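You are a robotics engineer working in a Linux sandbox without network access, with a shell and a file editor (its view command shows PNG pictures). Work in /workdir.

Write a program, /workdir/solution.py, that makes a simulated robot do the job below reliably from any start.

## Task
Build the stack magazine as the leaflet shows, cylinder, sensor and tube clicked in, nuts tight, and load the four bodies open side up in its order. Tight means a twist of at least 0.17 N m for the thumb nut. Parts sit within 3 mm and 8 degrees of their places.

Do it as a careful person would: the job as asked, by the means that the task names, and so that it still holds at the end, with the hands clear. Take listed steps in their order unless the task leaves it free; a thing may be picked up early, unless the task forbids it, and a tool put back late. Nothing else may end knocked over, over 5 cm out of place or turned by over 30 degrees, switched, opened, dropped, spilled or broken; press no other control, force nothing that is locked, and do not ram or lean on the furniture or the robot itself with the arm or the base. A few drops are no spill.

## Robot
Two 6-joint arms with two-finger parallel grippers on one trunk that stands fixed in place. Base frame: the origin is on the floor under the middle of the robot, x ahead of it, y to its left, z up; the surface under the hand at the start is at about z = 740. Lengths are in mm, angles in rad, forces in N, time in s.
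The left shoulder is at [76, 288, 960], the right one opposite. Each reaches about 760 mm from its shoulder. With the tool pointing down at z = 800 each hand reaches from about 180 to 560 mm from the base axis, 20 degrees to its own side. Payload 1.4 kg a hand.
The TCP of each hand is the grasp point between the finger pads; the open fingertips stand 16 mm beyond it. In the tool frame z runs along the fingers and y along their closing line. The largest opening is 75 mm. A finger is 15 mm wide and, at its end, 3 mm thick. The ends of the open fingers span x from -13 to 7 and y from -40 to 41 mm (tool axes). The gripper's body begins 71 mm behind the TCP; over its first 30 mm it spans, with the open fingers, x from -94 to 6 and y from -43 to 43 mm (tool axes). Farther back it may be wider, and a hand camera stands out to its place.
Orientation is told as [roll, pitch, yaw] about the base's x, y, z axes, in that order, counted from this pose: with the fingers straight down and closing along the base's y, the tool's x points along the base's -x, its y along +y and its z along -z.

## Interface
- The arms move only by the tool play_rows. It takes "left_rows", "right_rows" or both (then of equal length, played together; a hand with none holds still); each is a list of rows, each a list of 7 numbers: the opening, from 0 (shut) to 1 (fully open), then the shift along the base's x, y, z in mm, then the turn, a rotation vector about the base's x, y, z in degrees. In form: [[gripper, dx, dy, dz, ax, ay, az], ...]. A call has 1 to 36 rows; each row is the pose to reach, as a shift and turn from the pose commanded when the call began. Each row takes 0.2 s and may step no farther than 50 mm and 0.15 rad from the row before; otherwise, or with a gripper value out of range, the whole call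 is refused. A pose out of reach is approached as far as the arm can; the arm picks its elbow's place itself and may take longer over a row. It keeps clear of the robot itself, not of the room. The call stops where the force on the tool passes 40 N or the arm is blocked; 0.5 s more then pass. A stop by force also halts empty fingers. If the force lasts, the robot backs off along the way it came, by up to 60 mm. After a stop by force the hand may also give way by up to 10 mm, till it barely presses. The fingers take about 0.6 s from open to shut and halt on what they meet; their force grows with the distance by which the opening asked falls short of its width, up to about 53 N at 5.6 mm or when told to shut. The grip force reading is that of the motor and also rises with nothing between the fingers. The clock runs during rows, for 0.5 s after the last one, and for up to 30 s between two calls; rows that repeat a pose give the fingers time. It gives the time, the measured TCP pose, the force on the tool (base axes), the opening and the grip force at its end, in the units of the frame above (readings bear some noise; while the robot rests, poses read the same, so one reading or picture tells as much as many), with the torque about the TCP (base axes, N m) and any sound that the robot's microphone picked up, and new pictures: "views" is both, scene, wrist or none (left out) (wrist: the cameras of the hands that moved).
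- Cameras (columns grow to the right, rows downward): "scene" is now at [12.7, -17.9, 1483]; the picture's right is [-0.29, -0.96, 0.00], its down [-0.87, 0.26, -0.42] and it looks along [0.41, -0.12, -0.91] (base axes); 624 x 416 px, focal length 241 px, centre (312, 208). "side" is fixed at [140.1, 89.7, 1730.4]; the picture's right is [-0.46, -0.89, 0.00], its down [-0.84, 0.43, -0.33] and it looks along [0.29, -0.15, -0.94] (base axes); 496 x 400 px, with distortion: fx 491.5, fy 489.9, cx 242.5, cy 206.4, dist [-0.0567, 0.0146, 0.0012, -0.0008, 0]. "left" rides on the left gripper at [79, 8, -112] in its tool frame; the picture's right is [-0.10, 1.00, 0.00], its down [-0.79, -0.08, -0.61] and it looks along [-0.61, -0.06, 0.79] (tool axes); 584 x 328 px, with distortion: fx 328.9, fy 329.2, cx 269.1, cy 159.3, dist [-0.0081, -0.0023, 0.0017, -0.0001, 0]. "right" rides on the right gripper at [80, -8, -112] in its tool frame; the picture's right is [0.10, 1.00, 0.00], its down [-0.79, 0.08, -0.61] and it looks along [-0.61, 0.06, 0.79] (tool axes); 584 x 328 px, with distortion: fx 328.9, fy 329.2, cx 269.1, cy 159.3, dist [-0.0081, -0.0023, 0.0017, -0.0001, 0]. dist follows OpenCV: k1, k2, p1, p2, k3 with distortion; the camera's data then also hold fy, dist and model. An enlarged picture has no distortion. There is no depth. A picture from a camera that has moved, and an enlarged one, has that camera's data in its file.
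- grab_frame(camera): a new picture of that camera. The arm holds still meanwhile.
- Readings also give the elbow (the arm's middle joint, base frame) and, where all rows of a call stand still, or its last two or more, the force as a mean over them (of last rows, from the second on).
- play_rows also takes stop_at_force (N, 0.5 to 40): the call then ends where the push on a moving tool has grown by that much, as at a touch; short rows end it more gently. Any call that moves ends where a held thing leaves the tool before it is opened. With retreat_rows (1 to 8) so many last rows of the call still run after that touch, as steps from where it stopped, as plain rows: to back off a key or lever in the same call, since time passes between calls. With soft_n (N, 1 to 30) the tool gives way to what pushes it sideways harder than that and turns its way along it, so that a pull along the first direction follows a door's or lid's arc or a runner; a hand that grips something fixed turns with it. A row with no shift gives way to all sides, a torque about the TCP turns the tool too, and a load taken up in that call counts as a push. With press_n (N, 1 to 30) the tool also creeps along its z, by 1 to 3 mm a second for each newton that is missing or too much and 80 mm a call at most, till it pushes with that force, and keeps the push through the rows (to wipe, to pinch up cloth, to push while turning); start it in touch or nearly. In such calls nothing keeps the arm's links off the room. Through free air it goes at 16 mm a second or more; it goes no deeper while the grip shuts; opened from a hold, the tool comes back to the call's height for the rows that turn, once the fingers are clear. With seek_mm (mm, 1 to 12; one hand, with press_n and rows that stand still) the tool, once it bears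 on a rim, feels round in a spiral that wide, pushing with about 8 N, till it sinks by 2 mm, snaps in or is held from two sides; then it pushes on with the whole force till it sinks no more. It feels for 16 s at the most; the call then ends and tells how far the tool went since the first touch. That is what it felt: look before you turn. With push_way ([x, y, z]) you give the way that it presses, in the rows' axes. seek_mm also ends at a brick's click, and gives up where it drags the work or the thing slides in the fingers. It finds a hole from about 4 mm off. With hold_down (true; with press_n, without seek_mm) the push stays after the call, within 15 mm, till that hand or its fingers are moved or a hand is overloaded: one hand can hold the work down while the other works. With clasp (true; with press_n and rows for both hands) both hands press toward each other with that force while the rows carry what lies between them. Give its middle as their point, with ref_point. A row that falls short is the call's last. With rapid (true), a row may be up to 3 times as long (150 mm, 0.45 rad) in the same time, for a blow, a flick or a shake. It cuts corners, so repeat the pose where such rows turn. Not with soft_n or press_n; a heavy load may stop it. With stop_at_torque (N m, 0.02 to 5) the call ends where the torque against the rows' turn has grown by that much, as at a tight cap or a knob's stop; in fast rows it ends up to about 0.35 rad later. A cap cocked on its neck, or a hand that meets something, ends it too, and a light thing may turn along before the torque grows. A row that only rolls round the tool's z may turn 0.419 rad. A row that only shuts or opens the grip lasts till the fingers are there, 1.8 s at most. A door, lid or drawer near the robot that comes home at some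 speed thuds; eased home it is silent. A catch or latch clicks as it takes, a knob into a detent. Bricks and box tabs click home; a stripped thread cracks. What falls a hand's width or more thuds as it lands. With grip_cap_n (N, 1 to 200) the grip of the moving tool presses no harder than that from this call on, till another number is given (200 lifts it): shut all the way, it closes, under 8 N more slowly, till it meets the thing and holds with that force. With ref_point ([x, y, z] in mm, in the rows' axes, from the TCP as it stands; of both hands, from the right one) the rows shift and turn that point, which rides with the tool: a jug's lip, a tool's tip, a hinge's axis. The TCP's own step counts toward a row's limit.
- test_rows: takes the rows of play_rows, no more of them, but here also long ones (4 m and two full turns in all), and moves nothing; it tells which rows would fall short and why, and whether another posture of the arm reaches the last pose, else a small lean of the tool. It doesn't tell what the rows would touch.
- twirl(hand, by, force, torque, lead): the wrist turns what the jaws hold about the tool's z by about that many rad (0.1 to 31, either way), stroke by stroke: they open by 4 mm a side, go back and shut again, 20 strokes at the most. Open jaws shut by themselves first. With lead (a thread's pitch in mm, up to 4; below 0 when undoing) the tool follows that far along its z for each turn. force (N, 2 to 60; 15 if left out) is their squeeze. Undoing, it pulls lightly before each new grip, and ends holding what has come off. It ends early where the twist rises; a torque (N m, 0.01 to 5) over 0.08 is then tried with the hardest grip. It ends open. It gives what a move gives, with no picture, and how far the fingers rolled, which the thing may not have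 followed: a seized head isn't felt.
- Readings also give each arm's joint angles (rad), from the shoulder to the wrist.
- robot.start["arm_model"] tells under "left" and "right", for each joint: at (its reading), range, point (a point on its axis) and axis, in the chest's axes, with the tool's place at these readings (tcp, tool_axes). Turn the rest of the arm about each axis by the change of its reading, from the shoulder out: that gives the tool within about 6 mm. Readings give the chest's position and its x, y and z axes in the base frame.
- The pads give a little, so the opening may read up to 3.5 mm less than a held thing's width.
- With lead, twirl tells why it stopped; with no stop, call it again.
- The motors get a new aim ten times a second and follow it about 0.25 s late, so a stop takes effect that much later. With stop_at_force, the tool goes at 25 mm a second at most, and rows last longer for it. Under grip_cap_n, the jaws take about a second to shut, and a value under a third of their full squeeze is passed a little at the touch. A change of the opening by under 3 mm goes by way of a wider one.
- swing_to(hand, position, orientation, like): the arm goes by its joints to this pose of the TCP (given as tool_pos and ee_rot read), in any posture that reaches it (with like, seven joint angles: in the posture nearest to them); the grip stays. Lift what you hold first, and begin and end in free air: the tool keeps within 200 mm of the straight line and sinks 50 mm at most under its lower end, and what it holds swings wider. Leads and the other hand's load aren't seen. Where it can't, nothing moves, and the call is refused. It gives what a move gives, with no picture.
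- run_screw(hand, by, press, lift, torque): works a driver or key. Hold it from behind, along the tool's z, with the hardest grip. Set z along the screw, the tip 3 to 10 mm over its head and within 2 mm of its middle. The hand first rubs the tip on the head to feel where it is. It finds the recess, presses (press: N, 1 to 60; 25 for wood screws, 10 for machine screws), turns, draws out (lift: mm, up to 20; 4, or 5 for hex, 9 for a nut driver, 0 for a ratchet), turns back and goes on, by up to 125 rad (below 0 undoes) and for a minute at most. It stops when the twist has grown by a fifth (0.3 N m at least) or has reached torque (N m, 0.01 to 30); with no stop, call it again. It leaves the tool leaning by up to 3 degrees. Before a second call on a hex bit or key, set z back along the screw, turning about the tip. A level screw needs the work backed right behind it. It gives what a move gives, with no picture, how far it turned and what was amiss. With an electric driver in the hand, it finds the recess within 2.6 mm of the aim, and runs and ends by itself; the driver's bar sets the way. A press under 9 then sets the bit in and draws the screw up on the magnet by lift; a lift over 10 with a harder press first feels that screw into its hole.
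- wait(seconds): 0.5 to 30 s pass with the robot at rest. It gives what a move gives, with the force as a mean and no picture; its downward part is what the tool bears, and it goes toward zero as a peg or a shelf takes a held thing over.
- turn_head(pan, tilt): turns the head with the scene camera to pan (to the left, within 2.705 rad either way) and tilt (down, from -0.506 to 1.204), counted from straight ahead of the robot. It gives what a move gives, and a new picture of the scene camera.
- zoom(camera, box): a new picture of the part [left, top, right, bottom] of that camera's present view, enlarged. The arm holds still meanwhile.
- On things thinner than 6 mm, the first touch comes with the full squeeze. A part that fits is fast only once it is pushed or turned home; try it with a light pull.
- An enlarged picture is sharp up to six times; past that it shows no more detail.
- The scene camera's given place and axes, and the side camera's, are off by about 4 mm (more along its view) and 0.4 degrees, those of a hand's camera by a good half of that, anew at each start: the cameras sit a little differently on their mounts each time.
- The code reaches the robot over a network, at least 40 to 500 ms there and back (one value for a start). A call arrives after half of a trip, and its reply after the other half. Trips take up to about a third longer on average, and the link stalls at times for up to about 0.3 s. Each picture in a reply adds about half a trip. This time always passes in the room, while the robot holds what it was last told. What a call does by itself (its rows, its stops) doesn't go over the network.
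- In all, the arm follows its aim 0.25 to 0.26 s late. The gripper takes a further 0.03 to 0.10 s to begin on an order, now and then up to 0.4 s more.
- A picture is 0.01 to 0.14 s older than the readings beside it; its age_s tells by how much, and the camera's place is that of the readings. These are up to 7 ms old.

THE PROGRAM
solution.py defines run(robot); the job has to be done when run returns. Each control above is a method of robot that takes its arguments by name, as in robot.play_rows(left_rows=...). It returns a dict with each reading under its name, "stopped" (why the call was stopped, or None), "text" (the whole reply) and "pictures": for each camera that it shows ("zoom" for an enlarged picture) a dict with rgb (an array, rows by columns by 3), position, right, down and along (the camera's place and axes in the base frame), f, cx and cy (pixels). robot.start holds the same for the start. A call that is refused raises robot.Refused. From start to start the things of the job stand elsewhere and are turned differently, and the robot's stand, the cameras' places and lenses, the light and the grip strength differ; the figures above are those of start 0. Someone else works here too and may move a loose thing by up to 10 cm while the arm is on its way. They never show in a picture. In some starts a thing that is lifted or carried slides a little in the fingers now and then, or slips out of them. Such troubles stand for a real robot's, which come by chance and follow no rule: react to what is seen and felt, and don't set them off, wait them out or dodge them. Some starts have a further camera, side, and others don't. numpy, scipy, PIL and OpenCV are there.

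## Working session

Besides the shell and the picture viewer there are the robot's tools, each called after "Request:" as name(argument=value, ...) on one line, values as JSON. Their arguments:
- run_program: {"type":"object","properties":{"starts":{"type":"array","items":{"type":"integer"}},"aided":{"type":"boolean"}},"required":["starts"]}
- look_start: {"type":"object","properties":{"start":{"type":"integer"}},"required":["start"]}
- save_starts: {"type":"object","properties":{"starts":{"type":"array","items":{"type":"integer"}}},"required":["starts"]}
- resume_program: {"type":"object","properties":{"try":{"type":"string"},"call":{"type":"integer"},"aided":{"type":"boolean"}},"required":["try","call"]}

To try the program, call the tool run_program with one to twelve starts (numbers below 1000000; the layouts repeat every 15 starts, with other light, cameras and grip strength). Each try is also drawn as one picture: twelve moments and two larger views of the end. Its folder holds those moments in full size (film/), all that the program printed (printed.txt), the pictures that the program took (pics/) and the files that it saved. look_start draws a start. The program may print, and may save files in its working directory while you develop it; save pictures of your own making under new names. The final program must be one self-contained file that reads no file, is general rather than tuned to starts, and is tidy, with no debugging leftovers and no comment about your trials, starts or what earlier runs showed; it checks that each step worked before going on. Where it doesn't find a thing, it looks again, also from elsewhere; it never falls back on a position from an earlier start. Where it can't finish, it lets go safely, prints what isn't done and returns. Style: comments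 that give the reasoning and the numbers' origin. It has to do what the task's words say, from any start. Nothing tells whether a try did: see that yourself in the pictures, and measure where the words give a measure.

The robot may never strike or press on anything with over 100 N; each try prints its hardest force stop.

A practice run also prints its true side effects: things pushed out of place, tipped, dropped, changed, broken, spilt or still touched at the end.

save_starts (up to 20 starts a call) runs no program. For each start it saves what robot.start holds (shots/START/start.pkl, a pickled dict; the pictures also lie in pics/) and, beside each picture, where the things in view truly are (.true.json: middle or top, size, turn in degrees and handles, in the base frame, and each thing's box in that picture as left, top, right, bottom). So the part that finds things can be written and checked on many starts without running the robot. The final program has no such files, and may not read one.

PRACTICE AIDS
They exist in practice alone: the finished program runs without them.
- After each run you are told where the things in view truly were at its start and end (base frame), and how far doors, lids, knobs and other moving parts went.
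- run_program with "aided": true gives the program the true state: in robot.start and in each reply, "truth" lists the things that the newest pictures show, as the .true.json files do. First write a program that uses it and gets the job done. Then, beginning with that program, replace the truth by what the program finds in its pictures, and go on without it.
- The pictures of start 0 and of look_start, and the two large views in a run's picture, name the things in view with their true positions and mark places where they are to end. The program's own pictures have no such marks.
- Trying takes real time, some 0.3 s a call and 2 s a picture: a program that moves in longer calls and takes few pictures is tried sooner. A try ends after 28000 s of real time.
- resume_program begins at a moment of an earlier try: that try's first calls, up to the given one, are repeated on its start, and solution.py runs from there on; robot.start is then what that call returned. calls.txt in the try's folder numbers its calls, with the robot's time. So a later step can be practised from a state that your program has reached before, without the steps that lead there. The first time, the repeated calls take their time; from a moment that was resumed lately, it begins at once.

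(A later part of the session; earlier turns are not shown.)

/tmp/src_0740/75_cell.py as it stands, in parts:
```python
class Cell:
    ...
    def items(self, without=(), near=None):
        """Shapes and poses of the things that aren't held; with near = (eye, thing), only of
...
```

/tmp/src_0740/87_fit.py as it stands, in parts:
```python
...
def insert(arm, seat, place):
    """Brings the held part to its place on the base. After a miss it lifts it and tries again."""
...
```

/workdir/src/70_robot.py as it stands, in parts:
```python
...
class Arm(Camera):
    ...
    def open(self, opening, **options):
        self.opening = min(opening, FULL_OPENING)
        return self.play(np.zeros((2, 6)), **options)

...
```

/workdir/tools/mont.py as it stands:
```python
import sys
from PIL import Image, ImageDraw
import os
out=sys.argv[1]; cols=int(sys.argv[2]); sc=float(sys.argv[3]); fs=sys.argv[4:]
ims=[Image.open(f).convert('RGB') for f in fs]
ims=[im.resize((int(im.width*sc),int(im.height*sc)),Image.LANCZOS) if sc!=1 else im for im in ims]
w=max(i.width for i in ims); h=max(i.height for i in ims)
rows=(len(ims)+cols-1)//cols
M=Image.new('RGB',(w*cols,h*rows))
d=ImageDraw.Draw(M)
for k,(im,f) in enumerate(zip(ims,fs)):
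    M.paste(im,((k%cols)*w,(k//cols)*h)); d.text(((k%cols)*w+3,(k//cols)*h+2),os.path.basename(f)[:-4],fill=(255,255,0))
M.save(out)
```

```bash
cd /workdir; cmp solution.py /tmp/solution_0740.py && echo same; ls runs/062_start116 runs/062_start116/film; cat runs/062_start116/printed.txt; tail -5 runs/062_start116/calls.txt
```

```text
same
runs/062_start116:
calls.txt
film
film.png
pics
printed.txt
solution.py

runs/062_start116/film:
00_0s.png
01_50s.png
02_104s.png
03_162s.png
04_238s.png
05_388s.png
06_548s.png
07_830s.png
08_978s.png
09_1151s.png
10_1421s.png
11_1592s.png
Trouble: the nut isn't where it was expected.
Trouble: the nut isn't where it was expected.
The stack magazine is built and loaded.
478 1575.2 s zoom
479 1579.8 s play_rows
480 1582.9 s zoom
481 1590.1 s play_rows
482 1592.2 s play_rows
# NOTES (persistent)
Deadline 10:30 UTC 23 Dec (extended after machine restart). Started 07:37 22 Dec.
tools/simplan.py out.png starts... = offline planner check (tools/front.json = table edges). Table front: take FIRST edge going from table toward robot (stand edge is stronger).
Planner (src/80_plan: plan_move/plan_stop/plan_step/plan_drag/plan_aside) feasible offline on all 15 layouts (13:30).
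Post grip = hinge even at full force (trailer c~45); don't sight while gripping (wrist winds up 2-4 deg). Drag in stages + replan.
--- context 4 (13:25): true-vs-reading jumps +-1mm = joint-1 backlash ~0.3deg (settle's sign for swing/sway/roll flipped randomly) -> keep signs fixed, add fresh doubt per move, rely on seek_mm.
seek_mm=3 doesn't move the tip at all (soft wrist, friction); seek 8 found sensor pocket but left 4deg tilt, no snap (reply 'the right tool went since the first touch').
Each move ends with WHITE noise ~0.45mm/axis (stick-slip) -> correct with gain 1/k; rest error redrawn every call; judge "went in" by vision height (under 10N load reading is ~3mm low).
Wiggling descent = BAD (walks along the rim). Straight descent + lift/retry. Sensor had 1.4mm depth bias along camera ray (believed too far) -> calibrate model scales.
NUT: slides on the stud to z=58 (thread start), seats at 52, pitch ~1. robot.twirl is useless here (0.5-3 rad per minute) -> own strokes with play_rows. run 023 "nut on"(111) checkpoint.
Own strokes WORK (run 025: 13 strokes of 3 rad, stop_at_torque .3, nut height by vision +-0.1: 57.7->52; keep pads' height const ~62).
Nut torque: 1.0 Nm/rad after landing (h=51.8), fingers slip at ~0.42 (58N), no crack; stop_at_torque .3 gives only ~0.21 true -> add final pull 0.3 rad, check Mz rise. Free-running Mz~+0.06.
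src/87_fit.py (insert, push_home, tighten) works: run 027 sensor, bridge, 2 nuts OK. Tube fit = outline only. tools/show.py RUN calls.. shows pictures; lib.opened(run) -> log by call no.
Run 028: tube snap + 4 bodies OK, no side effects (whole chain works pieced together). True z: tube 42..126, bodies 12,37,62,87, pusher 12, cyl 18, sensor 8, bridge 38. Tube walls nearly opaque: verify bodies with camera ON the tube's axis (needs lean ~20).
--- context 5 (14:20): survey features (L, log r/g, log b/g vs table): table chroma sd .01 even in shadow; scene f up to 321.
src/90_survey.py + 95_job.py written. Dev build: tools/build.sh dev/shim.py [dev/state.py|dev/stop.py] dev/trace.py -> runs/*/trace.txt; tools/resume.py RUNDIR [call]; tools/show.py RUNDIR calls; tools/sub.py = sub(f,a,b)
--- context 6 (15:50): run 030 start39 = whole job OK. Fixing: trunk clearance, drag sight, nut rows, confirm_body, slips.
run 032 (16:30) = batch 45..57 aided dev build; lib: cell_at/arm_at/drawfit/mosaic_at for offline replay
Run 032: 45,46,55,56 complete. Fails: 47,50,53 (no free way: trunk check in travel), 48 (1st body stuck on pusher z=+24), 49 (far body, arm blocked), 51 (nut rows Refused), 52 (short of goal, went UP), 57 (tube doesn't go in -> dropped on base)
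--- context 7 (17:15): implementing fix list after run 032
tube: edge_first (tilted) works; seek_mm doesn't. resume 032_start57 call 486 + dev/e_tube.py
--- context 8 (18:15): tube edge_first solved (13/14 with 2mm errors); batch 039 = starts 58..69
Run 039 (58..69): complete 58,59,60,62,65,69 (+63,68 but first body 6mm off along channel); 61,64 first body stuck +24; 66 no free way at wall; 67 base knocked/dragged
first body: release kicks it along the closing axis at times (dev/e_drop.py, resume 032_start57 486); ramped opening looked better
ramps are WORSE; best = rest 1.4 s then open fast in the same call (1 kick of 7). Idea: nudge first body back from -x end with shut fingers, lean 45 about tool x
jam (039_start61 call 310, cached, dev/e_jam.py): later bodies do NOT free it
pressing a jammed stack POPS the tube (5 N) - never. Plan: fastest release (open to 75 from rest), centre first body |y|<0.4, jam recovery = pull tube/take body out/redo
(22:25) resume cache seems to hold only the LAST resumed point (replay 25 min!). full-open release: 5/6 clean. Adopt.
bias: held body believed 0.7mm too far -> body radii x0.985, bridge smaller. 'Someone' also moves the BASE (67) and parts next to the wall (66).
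```

View /workdir/runs/062_start124/film.png

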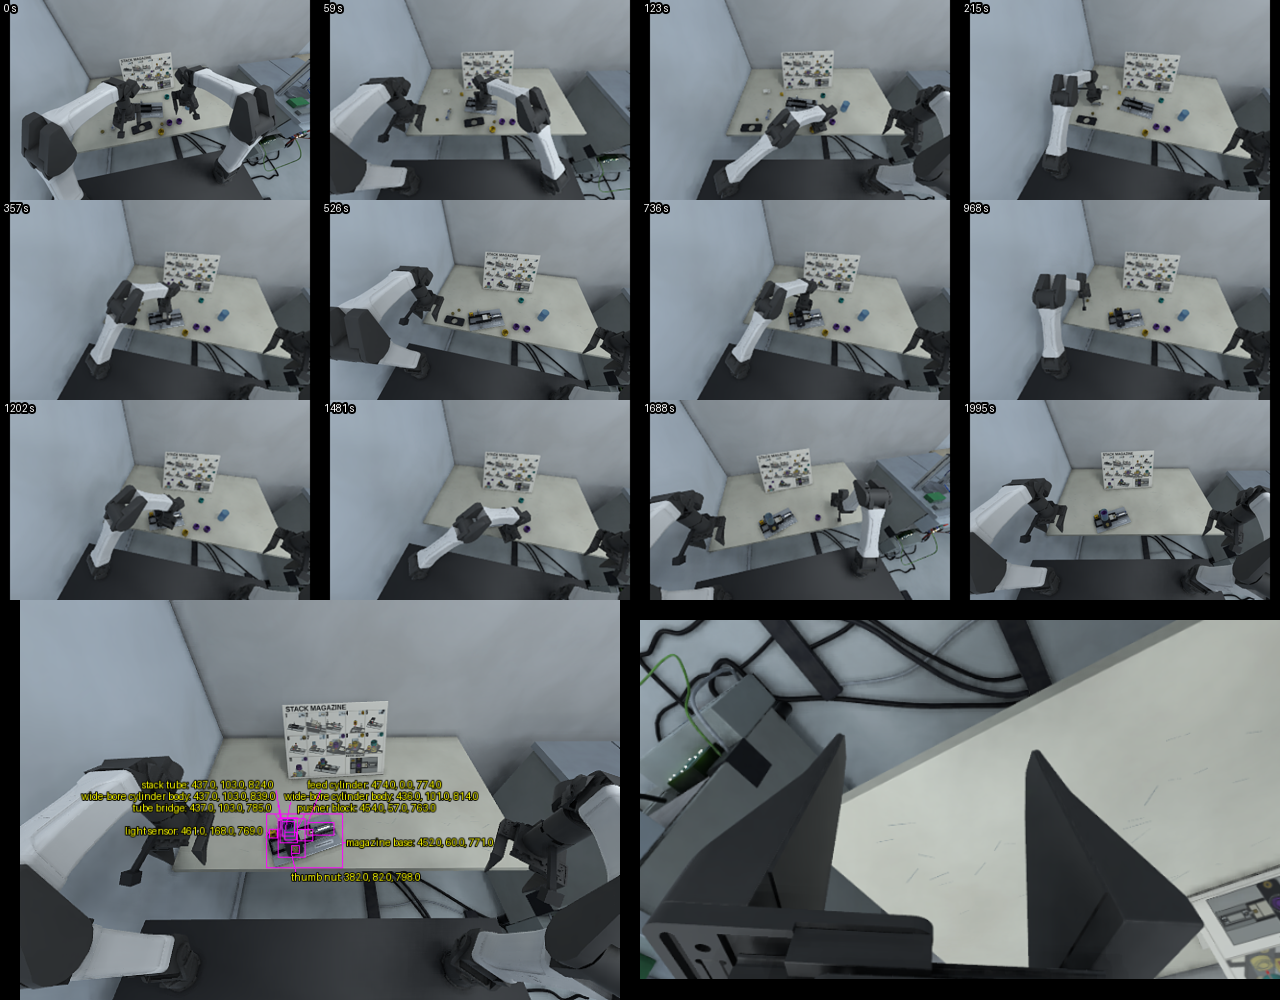

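```bash
cd /workdir; export OMP_NUM_THREADS=1; ls runs/062_start116/pics | head -30; ls runs/062_start116/pics | tail -8; f=$(ls runs/062_start116/pics/*zoom*.json | head -1); cat $f; for s in 116 118 119 120 121 122 123 124 125 126 127 128; do echo $s $(ls runs/062_start$s/pics/*.png | wc -l) $(grep -v "play_rows$\|zoom$\|turn_head$\|grab_frame$" runs/062_start$s/calls.txt | head -3); done; grep -n "def tighten" -A62 src/87_fit.py
```

```text
000_left.json
000_left.png
000_right.json
000_right.png
000_scene.json
000_scene.png
000_side.json
000_side.png
004_scene.json
004_scene.png
005_zoom.json
005_zoom.png
006_zoom.json
006_zoom.png
007_zoom.json
007_zoom.png
008_zoom.json
008_zoom.png
009_zoom.json
009_zoom.png
010_zoom.json
010_zoom.png
011_zoom.json
011_zoom.png
012_zoom.json
012_zoom.png
013_zoom.json
013_zoom.png
014_left.json
014_left.png
533_right.json
533_right.png
534_zoom.json
534_zoom.png
536_right.json
536_right.png
537_zoom.json
537_zoom.png
{"position": [30.2, -0.1, 1499.0], "right": [-0.0014, -1.0, 0.0], "down": [-0.7841, 0.0011, -0.6206], "along": [0.6206, -0.0009, -0.7841], "f": 1255.7, "cx": 940.0, "cy": 644.0, "age_s": 0.029}116 269
118 236
119 191
120 200
121 223
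122 216
123 204
124 378
125 213
126 314
127 204
128 193
212:def tighten(arm, yaws, nut):
213-    """Runs a nut down its stud, stroke by stroke, and pulls it tight.
214-
215-    Once it bears on the bridge the twist grows by 1 N m for each rad, and at about 0.4 N m the
216-    pads slip or the loose base turns along, which spares the thread. A stroke's stop at 0.3 N m
217-    includes the joints' friction, so a pull of 0.55 rad follows, and the twist must then stand well
218-    over the 0.17 N m asked for. Where that friction hides some of it, a second stroke that is
219-    stopped at once bears the first one out.
220-    """
221-    free, bears, pulls = [0.06], False, 0  # free: the twist that is felt while the nut runs freely
222-    for _ in range(560 // (len(yaws) - 4)):  # 11 turns; the thread takes 6
223-        regrip(arm, nut, yaws)
224-        if bears:
225-            twist = turn_nut(arm, nut, np.minimum(0.05 * np.arange(1, 14), 0.55)) - np.median(free)
226-            if twist > (0.1 if pulls else 0.22):
227-                return leave(arm, 45)
228-            bears, pulls = False, pulls + 1
229-        else:
230-            start = arm.tool
231-            twist = turn_nut(arm, nut, 0.13 * np.arange(1, len(yaws) - 3), stop_at_torque=0.3)
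232-            hard = arm.reply["stopped"] or twist - np.median(free) > 0.2
233-            free += [] if hard else [twist]
234-            bears = hard and nut.seat[2, 3] < BRIDGE_TOP + 3.5  # the picture puts it up to 2.5 mm too high
235-            pulls *= bool(arm.reply["stopped"] and gap(start, arm.tool)[1] < 0.7)
236-    raise Trouble("the nut doesn't get tight")
```

```bash
cd /workdir; export OMP_NUM_THREADS=1; cat > /tmp/chk.py <<'EOF'
import json,glob,cv2,numpy as np,os
# bodies: start xy, end z (from the run's reply); tube axis at the end
R={116:([(439,31,839),(432,-57,789),(515,-72,814),(348,-129,764)],(404,102)),
118:([(650,-253,839),(355,-243,789),(388,-312,814),(566,-208,764)],(386,-31)),
119:([(462,-210,839),(306,-192,789),(384,-216,814),(333,-364,764)],(374,-10)),
120:([(357,-107,764),(270,-98,789),(352,-302,814),(330,-193,839)],(399,46)),
121:([(498,-380,839),(323,-239,789),(390,-364,814),(367,-158,764)],(372,51)),
122:([(451,-368,764),(377,-374,789),(305,-147,814),(344,-60,839)],(432,-120)),
123:([(335,-218,839),(494,-128,789),(456,-201,814),(430,-127,764)],(429,36)),
124:([(426,-154,764),(369,-83,789),(667,-191,814),(423,-225,839)],(437,103)),
125:([(505,-369,839),(329,-386,789),(424,-153,814),(505,-266,764)],(398,36)),
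126:([(464,-165,764),(486,-371,789),(508,-291,814),(545,-210,839)],(424,118)),
127:([(422,-245,764),(532,-193,789),(447,-178,814),(650,-271,839)],(364,34)),
128:([(546,-245,839),(353,-229,789),(587,-354,814),(440,-381,764)],(371,-23))}
def proj(c,P):
    d=np.array(P,float)-c['position']; z=d@c['along']
    return c['cx']+c['f']*(d@c['right'])/z, c['cy']+c['f']*(d@c['down'])/z, z
def crop(files,P,hw,hh,W,H):
    best=None
    for f in files:
        c=json.load(open(f)); im=cv2.imread(f[:-5]+'.png'); u,v,z=proj(c,P)
        m=min(u,v,im.shape[1]-u,im.shape[0]-v)
        if best is None or m>best[0]: best=(m,im,u,v,c['f']/z)
    m,im,u,v,s=best
    k=W/(2*hw*s); M=np.array([[k,0,W/2-k*u],[0,k,H/2-k*v]])
    return cv2.warpAffine(im,M,(W,H),flags=cv2.INTER_CUBIC)
rows=[]
for s,(bs,ax) in R.items():
    d=f'runs/062_start{s}/pics/'
    zs=sorted(glob.glob(d+'*_zoom.json'))
    first=[f for f in zs[:16] if json.load(open(f))['position'][2]>1400]
    lx=np.mean([b[0] for b in bs])
    # leaflet: the survey tile mosaic is simplest as the top middle tile
    tiles=[crop(first,(b[0],b[1],755),30,30,130,130) for b in sorted(bs,key=lambda b:b[2])]
    leaf=crop(first,(760,30,880),290,0,540,260)
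    last=cv2.imread(zs[-1][:-5]+'.png'); last=cv2.resize(last,(int(260*last.shape[1]/last.shape[0]),260)); last=cv2.resize(last,(330,260))
    col=np.vstack([np.hstack(tiles[2:]),np.hstack(tiles[:2])])
    for k,(x,y) in enumerate([(3,150),(133,150),(3,20),(133,20)]): cv2.putText(col,str(8+k),(x,y),0,0.6,(0,0,255),2)
    row=np.hstack([leaf,col,last]); cv2.putText(row,str(s),(3,22),0,0.8,(0,0,255),2); rows.append(row)
for k in range(3): cv2.imwrite(f'/tmp/chk{k}.png',np.vstack(rows[4*k:4*k+4]))
EOF
python3 /tmp/chk.py
```

```text
(no output)
```

View /tmp/chk0.png

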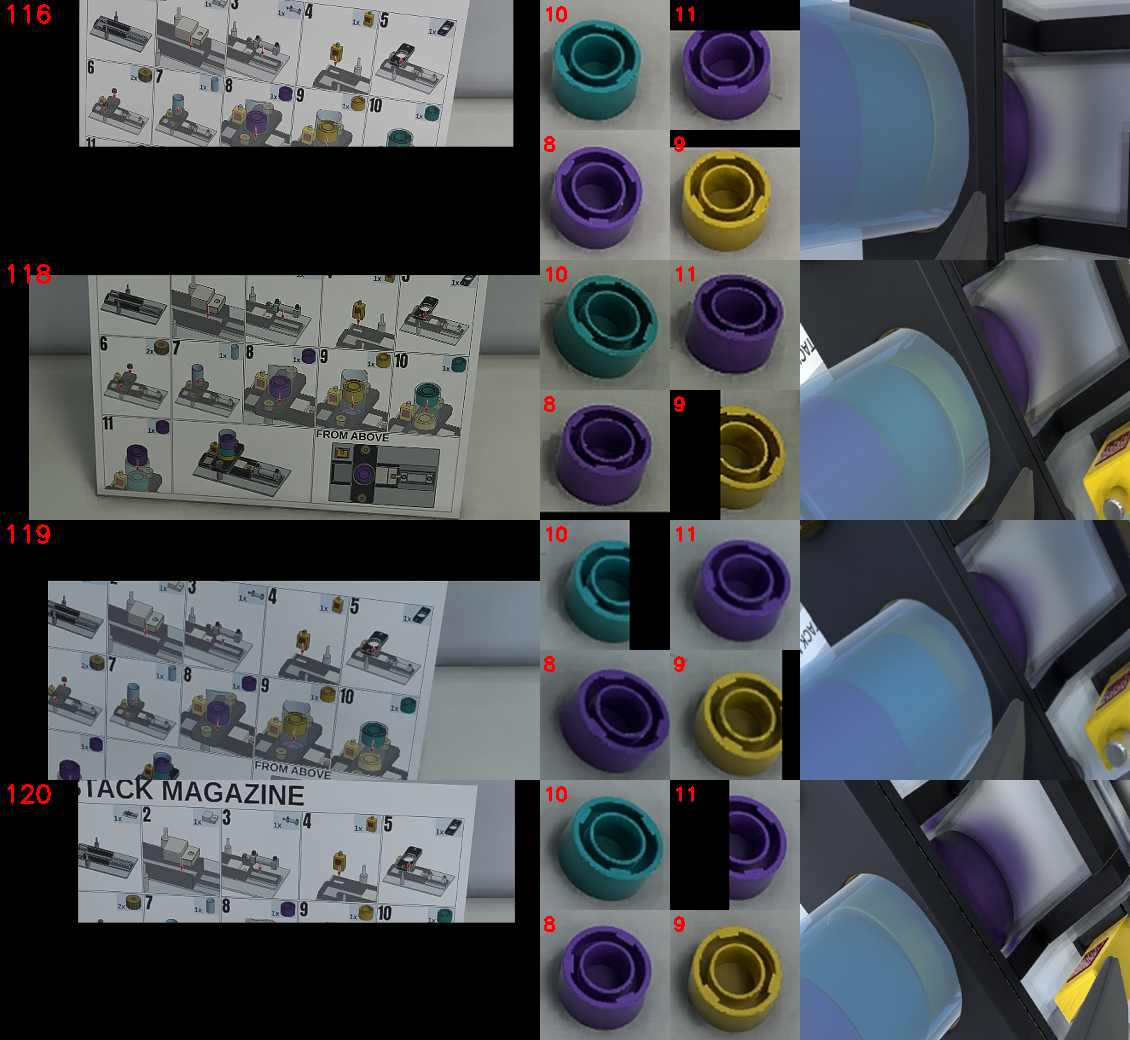

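View /tmp/chk1.png

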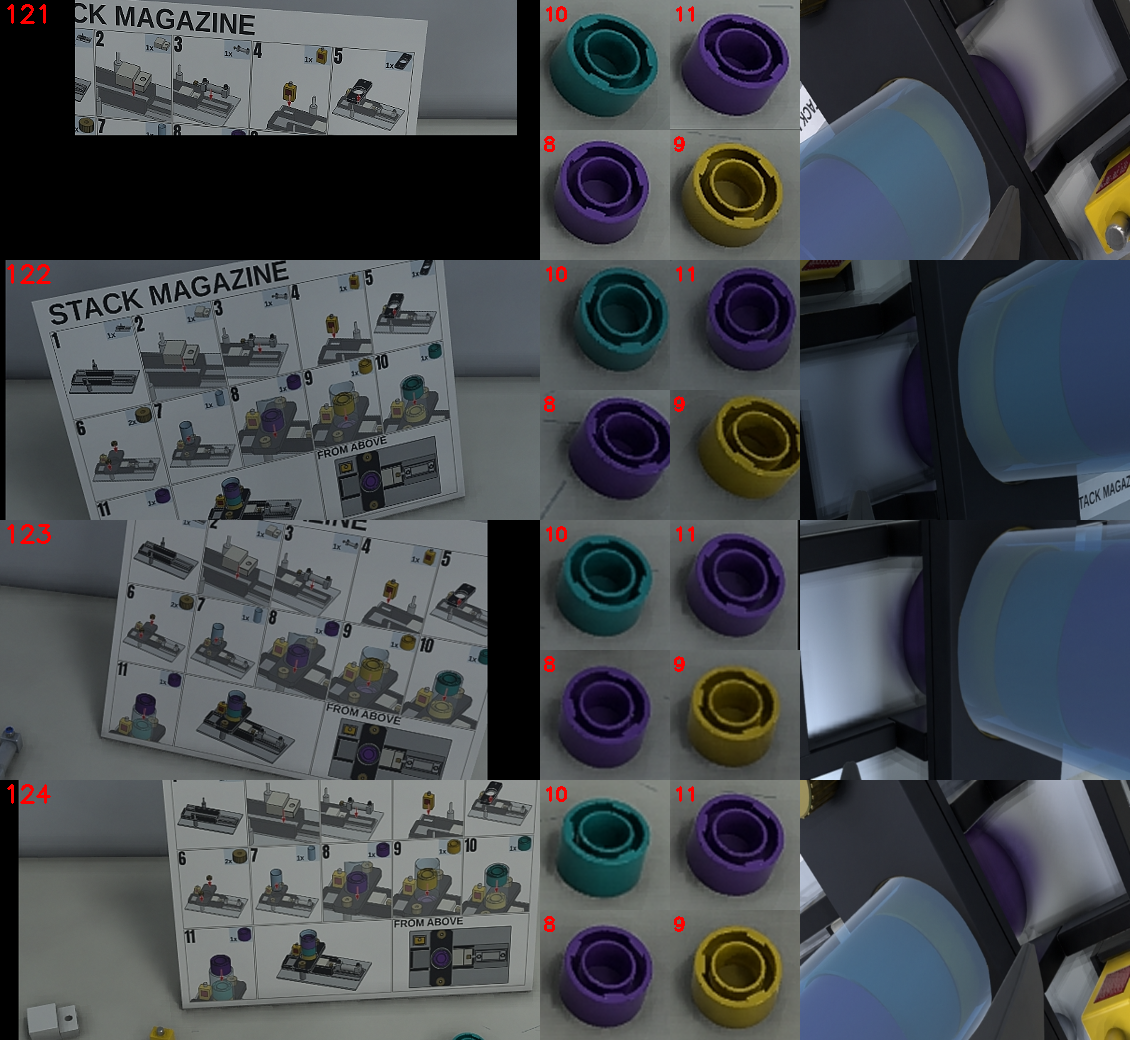

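View /tmp/chk2.png

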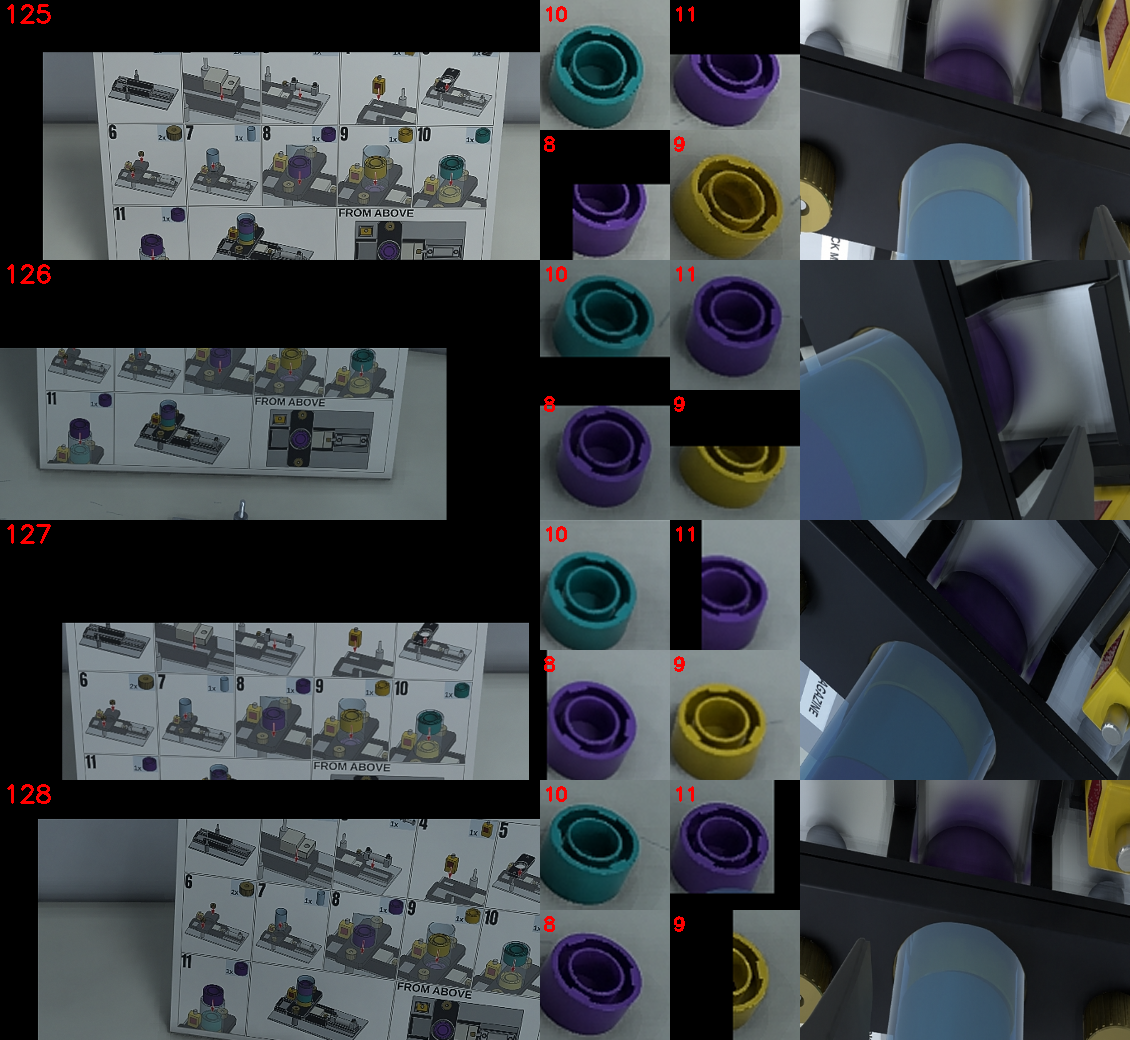

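```bash
cd /workdir; export OMP_NUM_THREADS=1; cat >> /tmp/chk.py <<'EOF'
# every hand picture of the top body after its release, and the leaflet's steps 8-11
rows=[]
for s,(bs,ax) in R.items():
    d=f'runs/062_start{s}/pics/'
    fs=sorted(glob.glob(d+'*.json'))[-14:]
    fs=[f for f in fs if f.endswith('_zoom.json')]
    ims=[cv2.resize(cv2.imread(f[:-5]+'.png'),(200,160)) for f in fs[-6:]]
    while len(ims)<6: ims.insert(0,np.zeros((160,200,3),np.uint8))
    row=np.hstack(ims); cv2.putText(row,str(s),(3,22),0,0.8,(0,0,255),2); rows.append(row)
cv2.imwrite('/tmp/top0.png',np.vstack(rows[:6])); cv2.imwrite('/tmp/top1.png',np.vstack(rows[6:]))
EOF
python3 /tmp/chk.py; grep -n "def confirm_top" -A32 src/88_stack.py; grep -n "def unjam" -A25 src/88_stack.py
```

```text
46:def confirm_top(cell):
47-    """Checks, by a look down the tube, that the newest body has dropped onto the ones before it.
48-    Its size in the picture tells how high it is. Tells if it was seen, as the first one may not be."""
49-    body, below, too_high = cell.stack[-1], len(cell.stack) - 1, 0
50-    body.seat = shifted(STACK_FOOT, 25 * below * EZ)
51-    guesses = [shifted(body.seat, height * EZ) for height in range(0, 105 - 25 * below, 12)][::-1]
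52-    for _ in range(3):
53-        rim = apply(cell.base.place @ STACK_FOOT, 114 * EZ)
54-        arm = look_from(cell, rim + np.array([(0, 0, 0), *(10 * spokes(EZ, 8)), *(20 * spokes(EZ, 8))]) + 170 * EZ, rim)
55-        support, position = find_body(arm, body, guesses, (1.5, 1.5, 5))
56-        if support > LEAST_SUPPORT and abs(position[2] - body.seat[2, 3]) < 8:
57-            return True
58-        too_high += support > LEAST_SUPPORT and abs(position[2] - BRIDGE_BOTTOM) < 10
59-        arm.mishaps.append(arm.tool)
60-    cell.jammed = not below and too_high > 1
61-    if below or cell.jammed:
62-        raise Trouble(f"the {body.name} hasn't dropped to its place")
63-    return False
64-
65-
66-def lift_out(arm, seat, height):
67-    """Draws the gripped part up out of its seat, whose step is then to be done anew, and sets it on the table."""
68-    thing = arm.held
69-    thing.lay(shifted(thing.kind.landing(thing.place), TABLE_Z * EZ), 5, 10 * DEG)
70-    thing.suspect, seat.part, seat.done = True, None, False
71-    arm.follow([shifted(arm.tool, height * EZ)], pace=2)
72-    set_aside(arm)
73-
74-
75-def unjam(cell):
76-    """The first body has caught on a wall of the channel and hangs askew in the bridge. Neither
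77-    shaking nor a push frees it, so the tube, whose catch gives at about 5 N, comes off again, and
78-    the fingers take the body out by the 5 mm that stand over the bridge."""
75:def unjam(cell):
76-    """The first body has caught on a wall of the channel and hangs askew in the bridge. Neither
77-    shaking nor a push frees it, so the tube, whose catch gives at about 5 N, comes off again, and
78-    the fingers take the body out by the 5 mm that stand over the bridge."""
79-    base, (tube_seat, seat) = cell.base, cell.seats[6:8]
80-    if tube_seat.part:
81-        move = plan_move(cell, tube_seat.part, alike(tube_seat.part))
82-        if not move:
83-            raise Trouble("no hand can get at the tube")
84-        take(move.arm, move.thing, move.hold, move.width)
85-        lift_out(move.arm, tube_seat, 30)
86-        cell.popped = False
87-    body = seat.part
88-    body.seat = shifted(STACK_FOOT, 20 * EZ)
89-    # It leans across the channel, so the fingers close along it.
90-    holds = [flat_pose(*STACK_FOOT[:2, 3], BRIDGE_TOP + 6.8, yaw) @ pose(-DOWN @ PAD, DOWN)
91-             for yaw in (-90 * DEG, 90 * DEG)]
92-    arm, hold = max(itertools.product(cell.arms, holds), key=lambda way: way[0].slack(base.place @ way[1]))
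93-    arm.travel(arm.raised(base.place @ hold, 30), opening=54, look=True)
94-    for height in (10, 2, 0):
95-        sight(arm, base)
96-        arm.settle(shifted(base.place @ hold, height * EZ))
97-    arm.open(0)
98-    cell.jammed = False
99-    if arm.width < 30:
100-        leave(arm, 45)  # it has dropped by itself
```

```bash
cd /workdir; export OMP_NUM_THREADS=1; cat >> /tmp/chk.py <<'EOF'
# the zoomed hand pictures that look straight down the tube
rows=[]
for s,(bs,ax) in R.items():
    d=f'runs/062_start{s}/pics/'
    out=[]
    for f in sorted(glob.glob(d+'*_zoom.json')):
        c=json.load(open(f)); p=np.array(c['position'])
        if p[2]<1200 and p[2]>960 and np.hypot(p[0]-ax[0],p[1]-ax[1])<32 and int(os.path.basename(f)[:3])>250:
            out.append(f)
    ims=[]
    for f in out[-7:]:
        im=crop([f],(ax[0],ax[1],830),38,0,160,160); cv2.putText(im,os.path.basename(f)[:3],(110,155),0,0.5,(0,255,255),1); ims.append(im)
    while len(ims)<7: ims.insert(0,np.zeros((160,160,3),np.uint8))
    row=np.hstack(ims); cv2.putText(row,str(s),(3,22),0,0.8,(0,0,255),2); rows.append(row)
cv2.imwrite('/tmp/top0.png',np.vstack(rows[:6])); cv2.imwrite('/tmp/top1.png',np.vstack(rows[6:]))
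EOF
python3 /tmp/chk.py; grep -n -i "stop\|force" runs/062_start116/calls.txt runs/062_start124/calls.txt | head
```

```text
(no output)
```

View /tmp/top0.png

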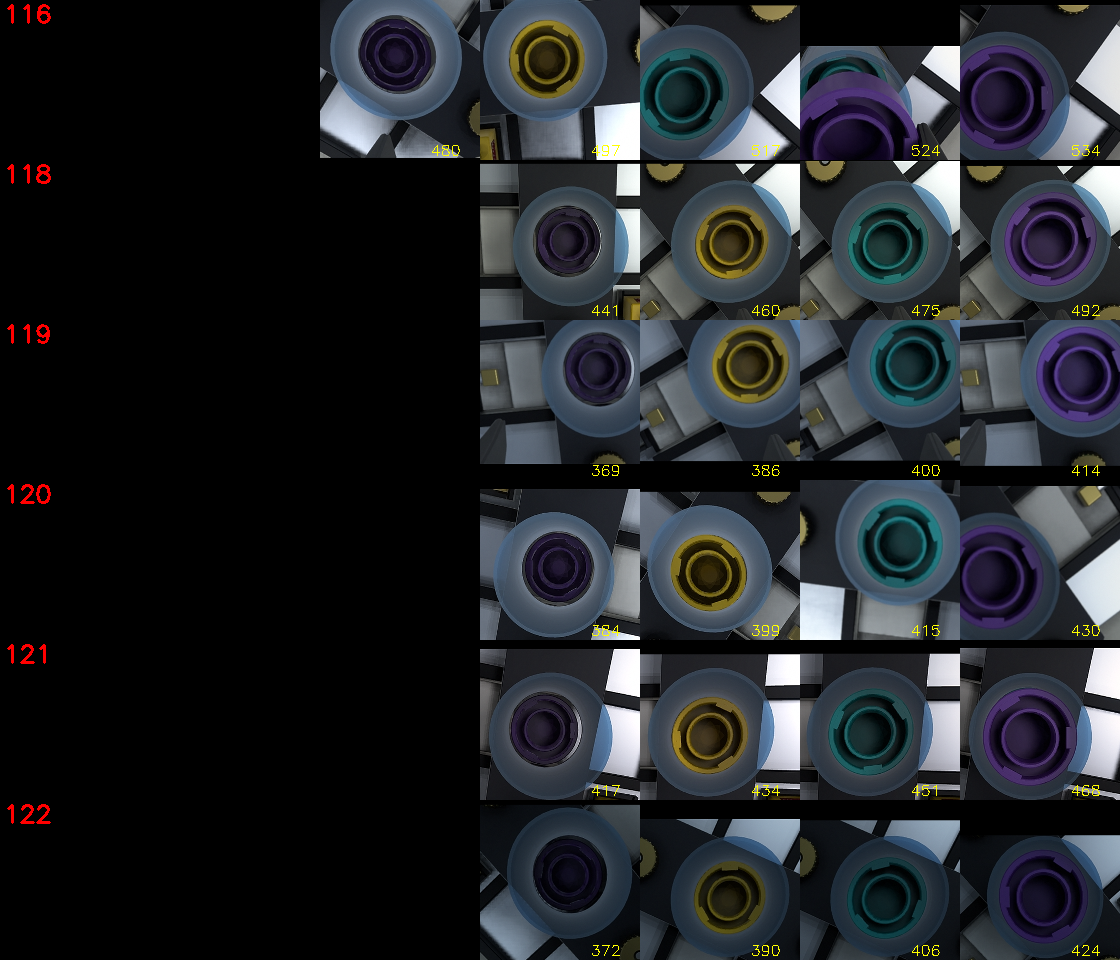

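View /tmp/top1.png

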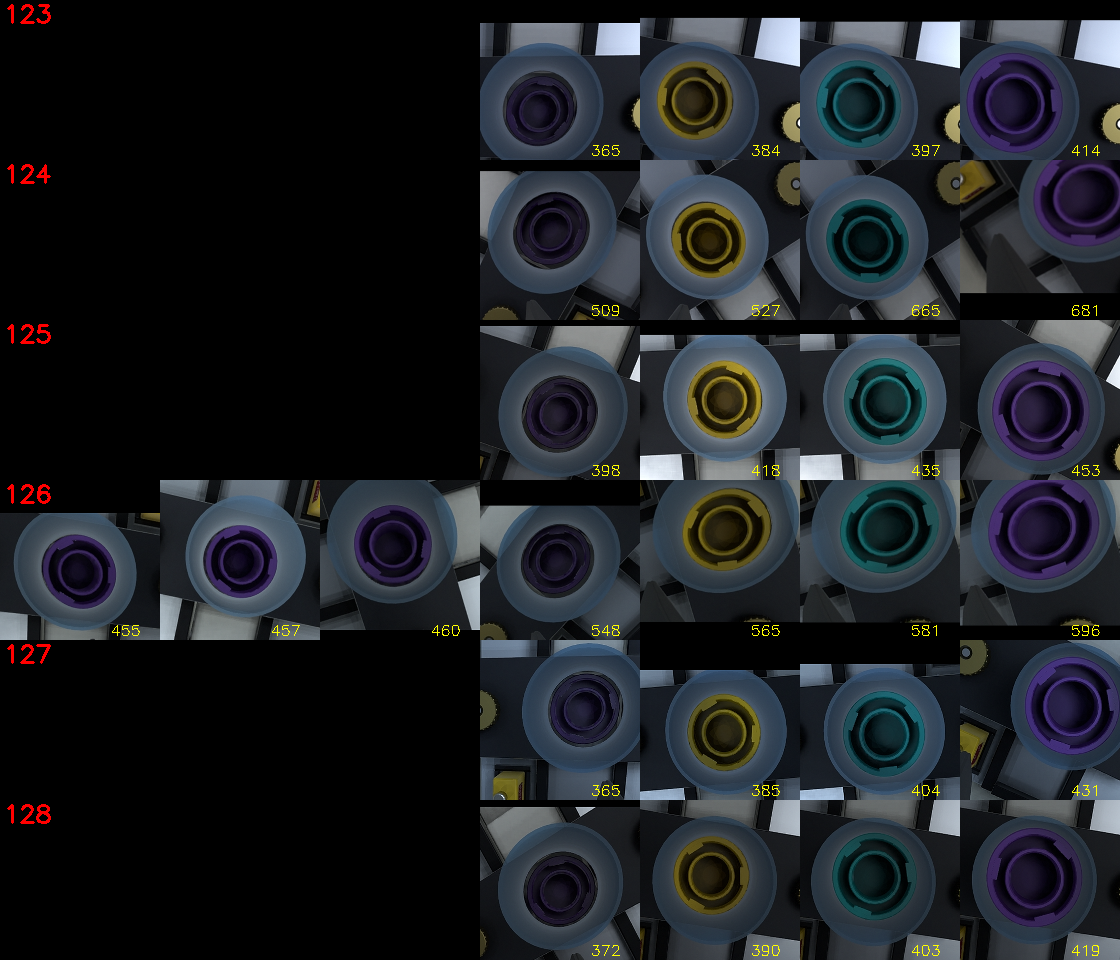

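View /workdir/runs/062_start116/film.png

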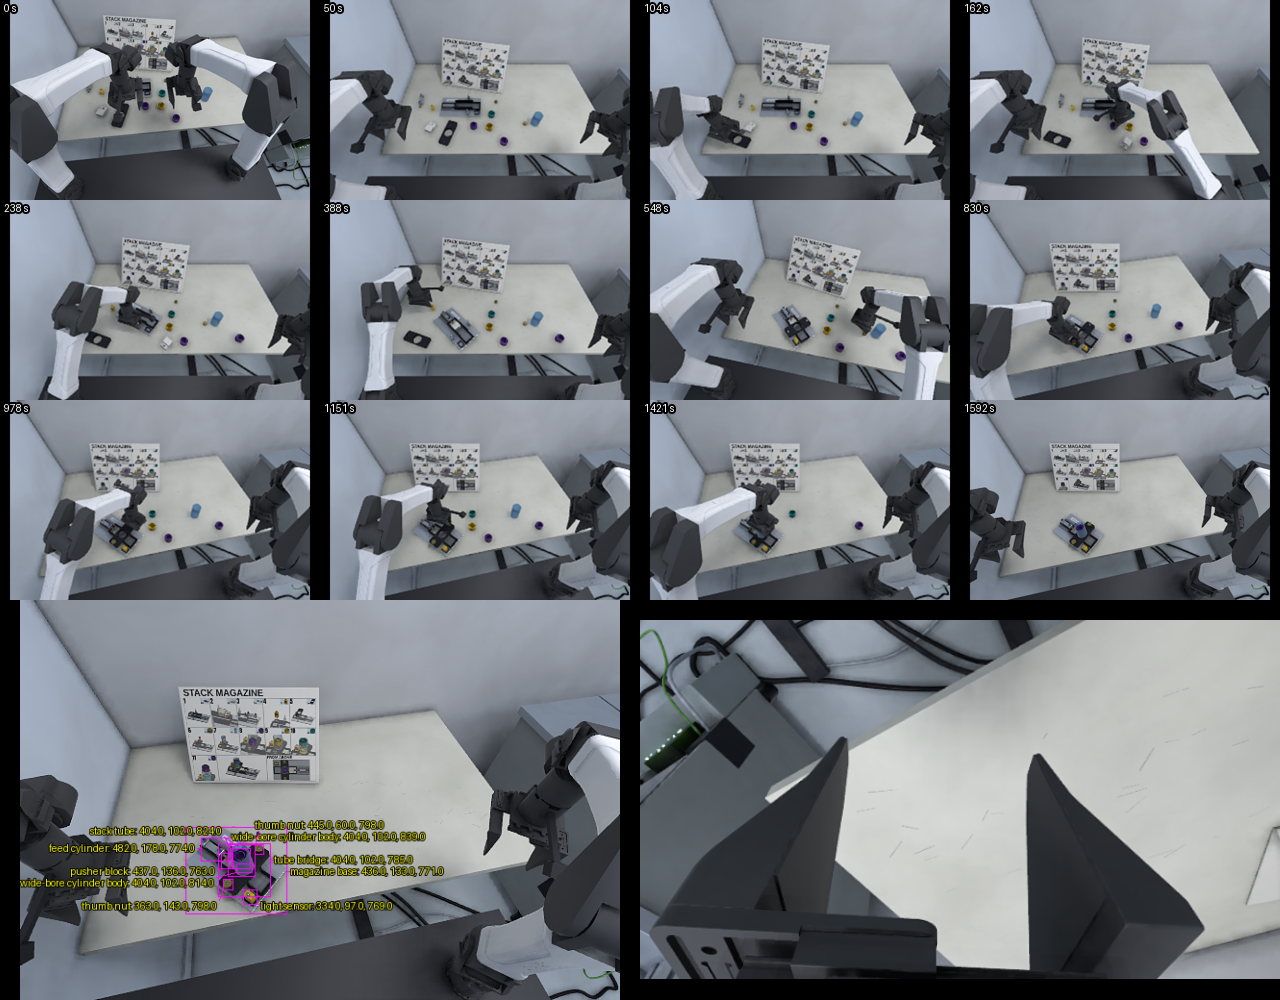

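```bash
cd /workdir; cmp solution.py runs/062_start116/solution.py && echo "solution.py = the one that ran"; grep -n -i "start [0-9]\|run [0-9]\|trial\|earlier run\|debug\|TODO\|np.load\|imread\|imwrite" solution.py | head; python3 tools/mont.py /tmp/m126.png 4 0.5 $(ls runs/062_start126/pics/*_zoom.png | awk -F/ '{n=substr($NF,1,3)+0; if(n>=460&&n<=548) print}' | awk 'NR%3==1' | head -16) >/dev/null 2>&1; ls -la /tmp/m126.png
```

```text
solution.py = the one that ran
-rw-r--r-- 1 agent agent 495696 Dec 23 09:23 /tmp/m126.png
```

View /tmp/m126.png

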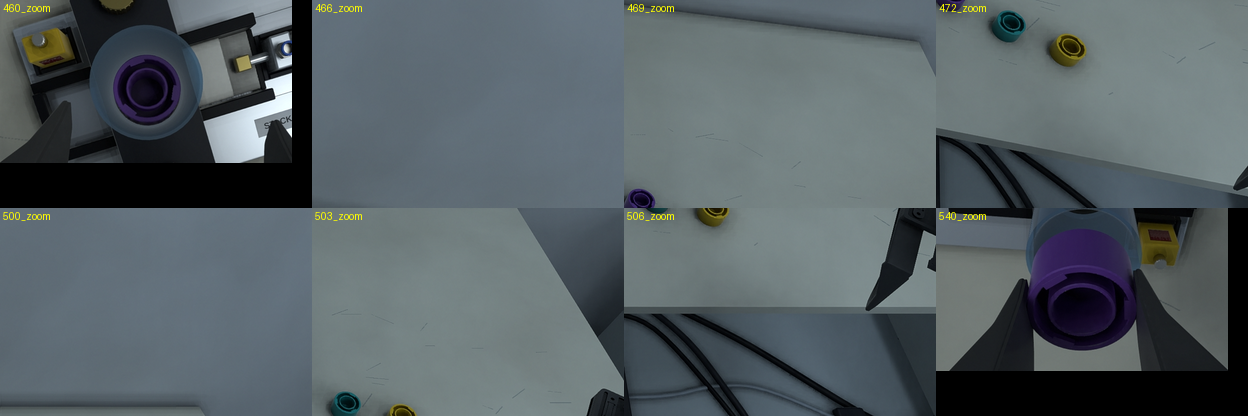

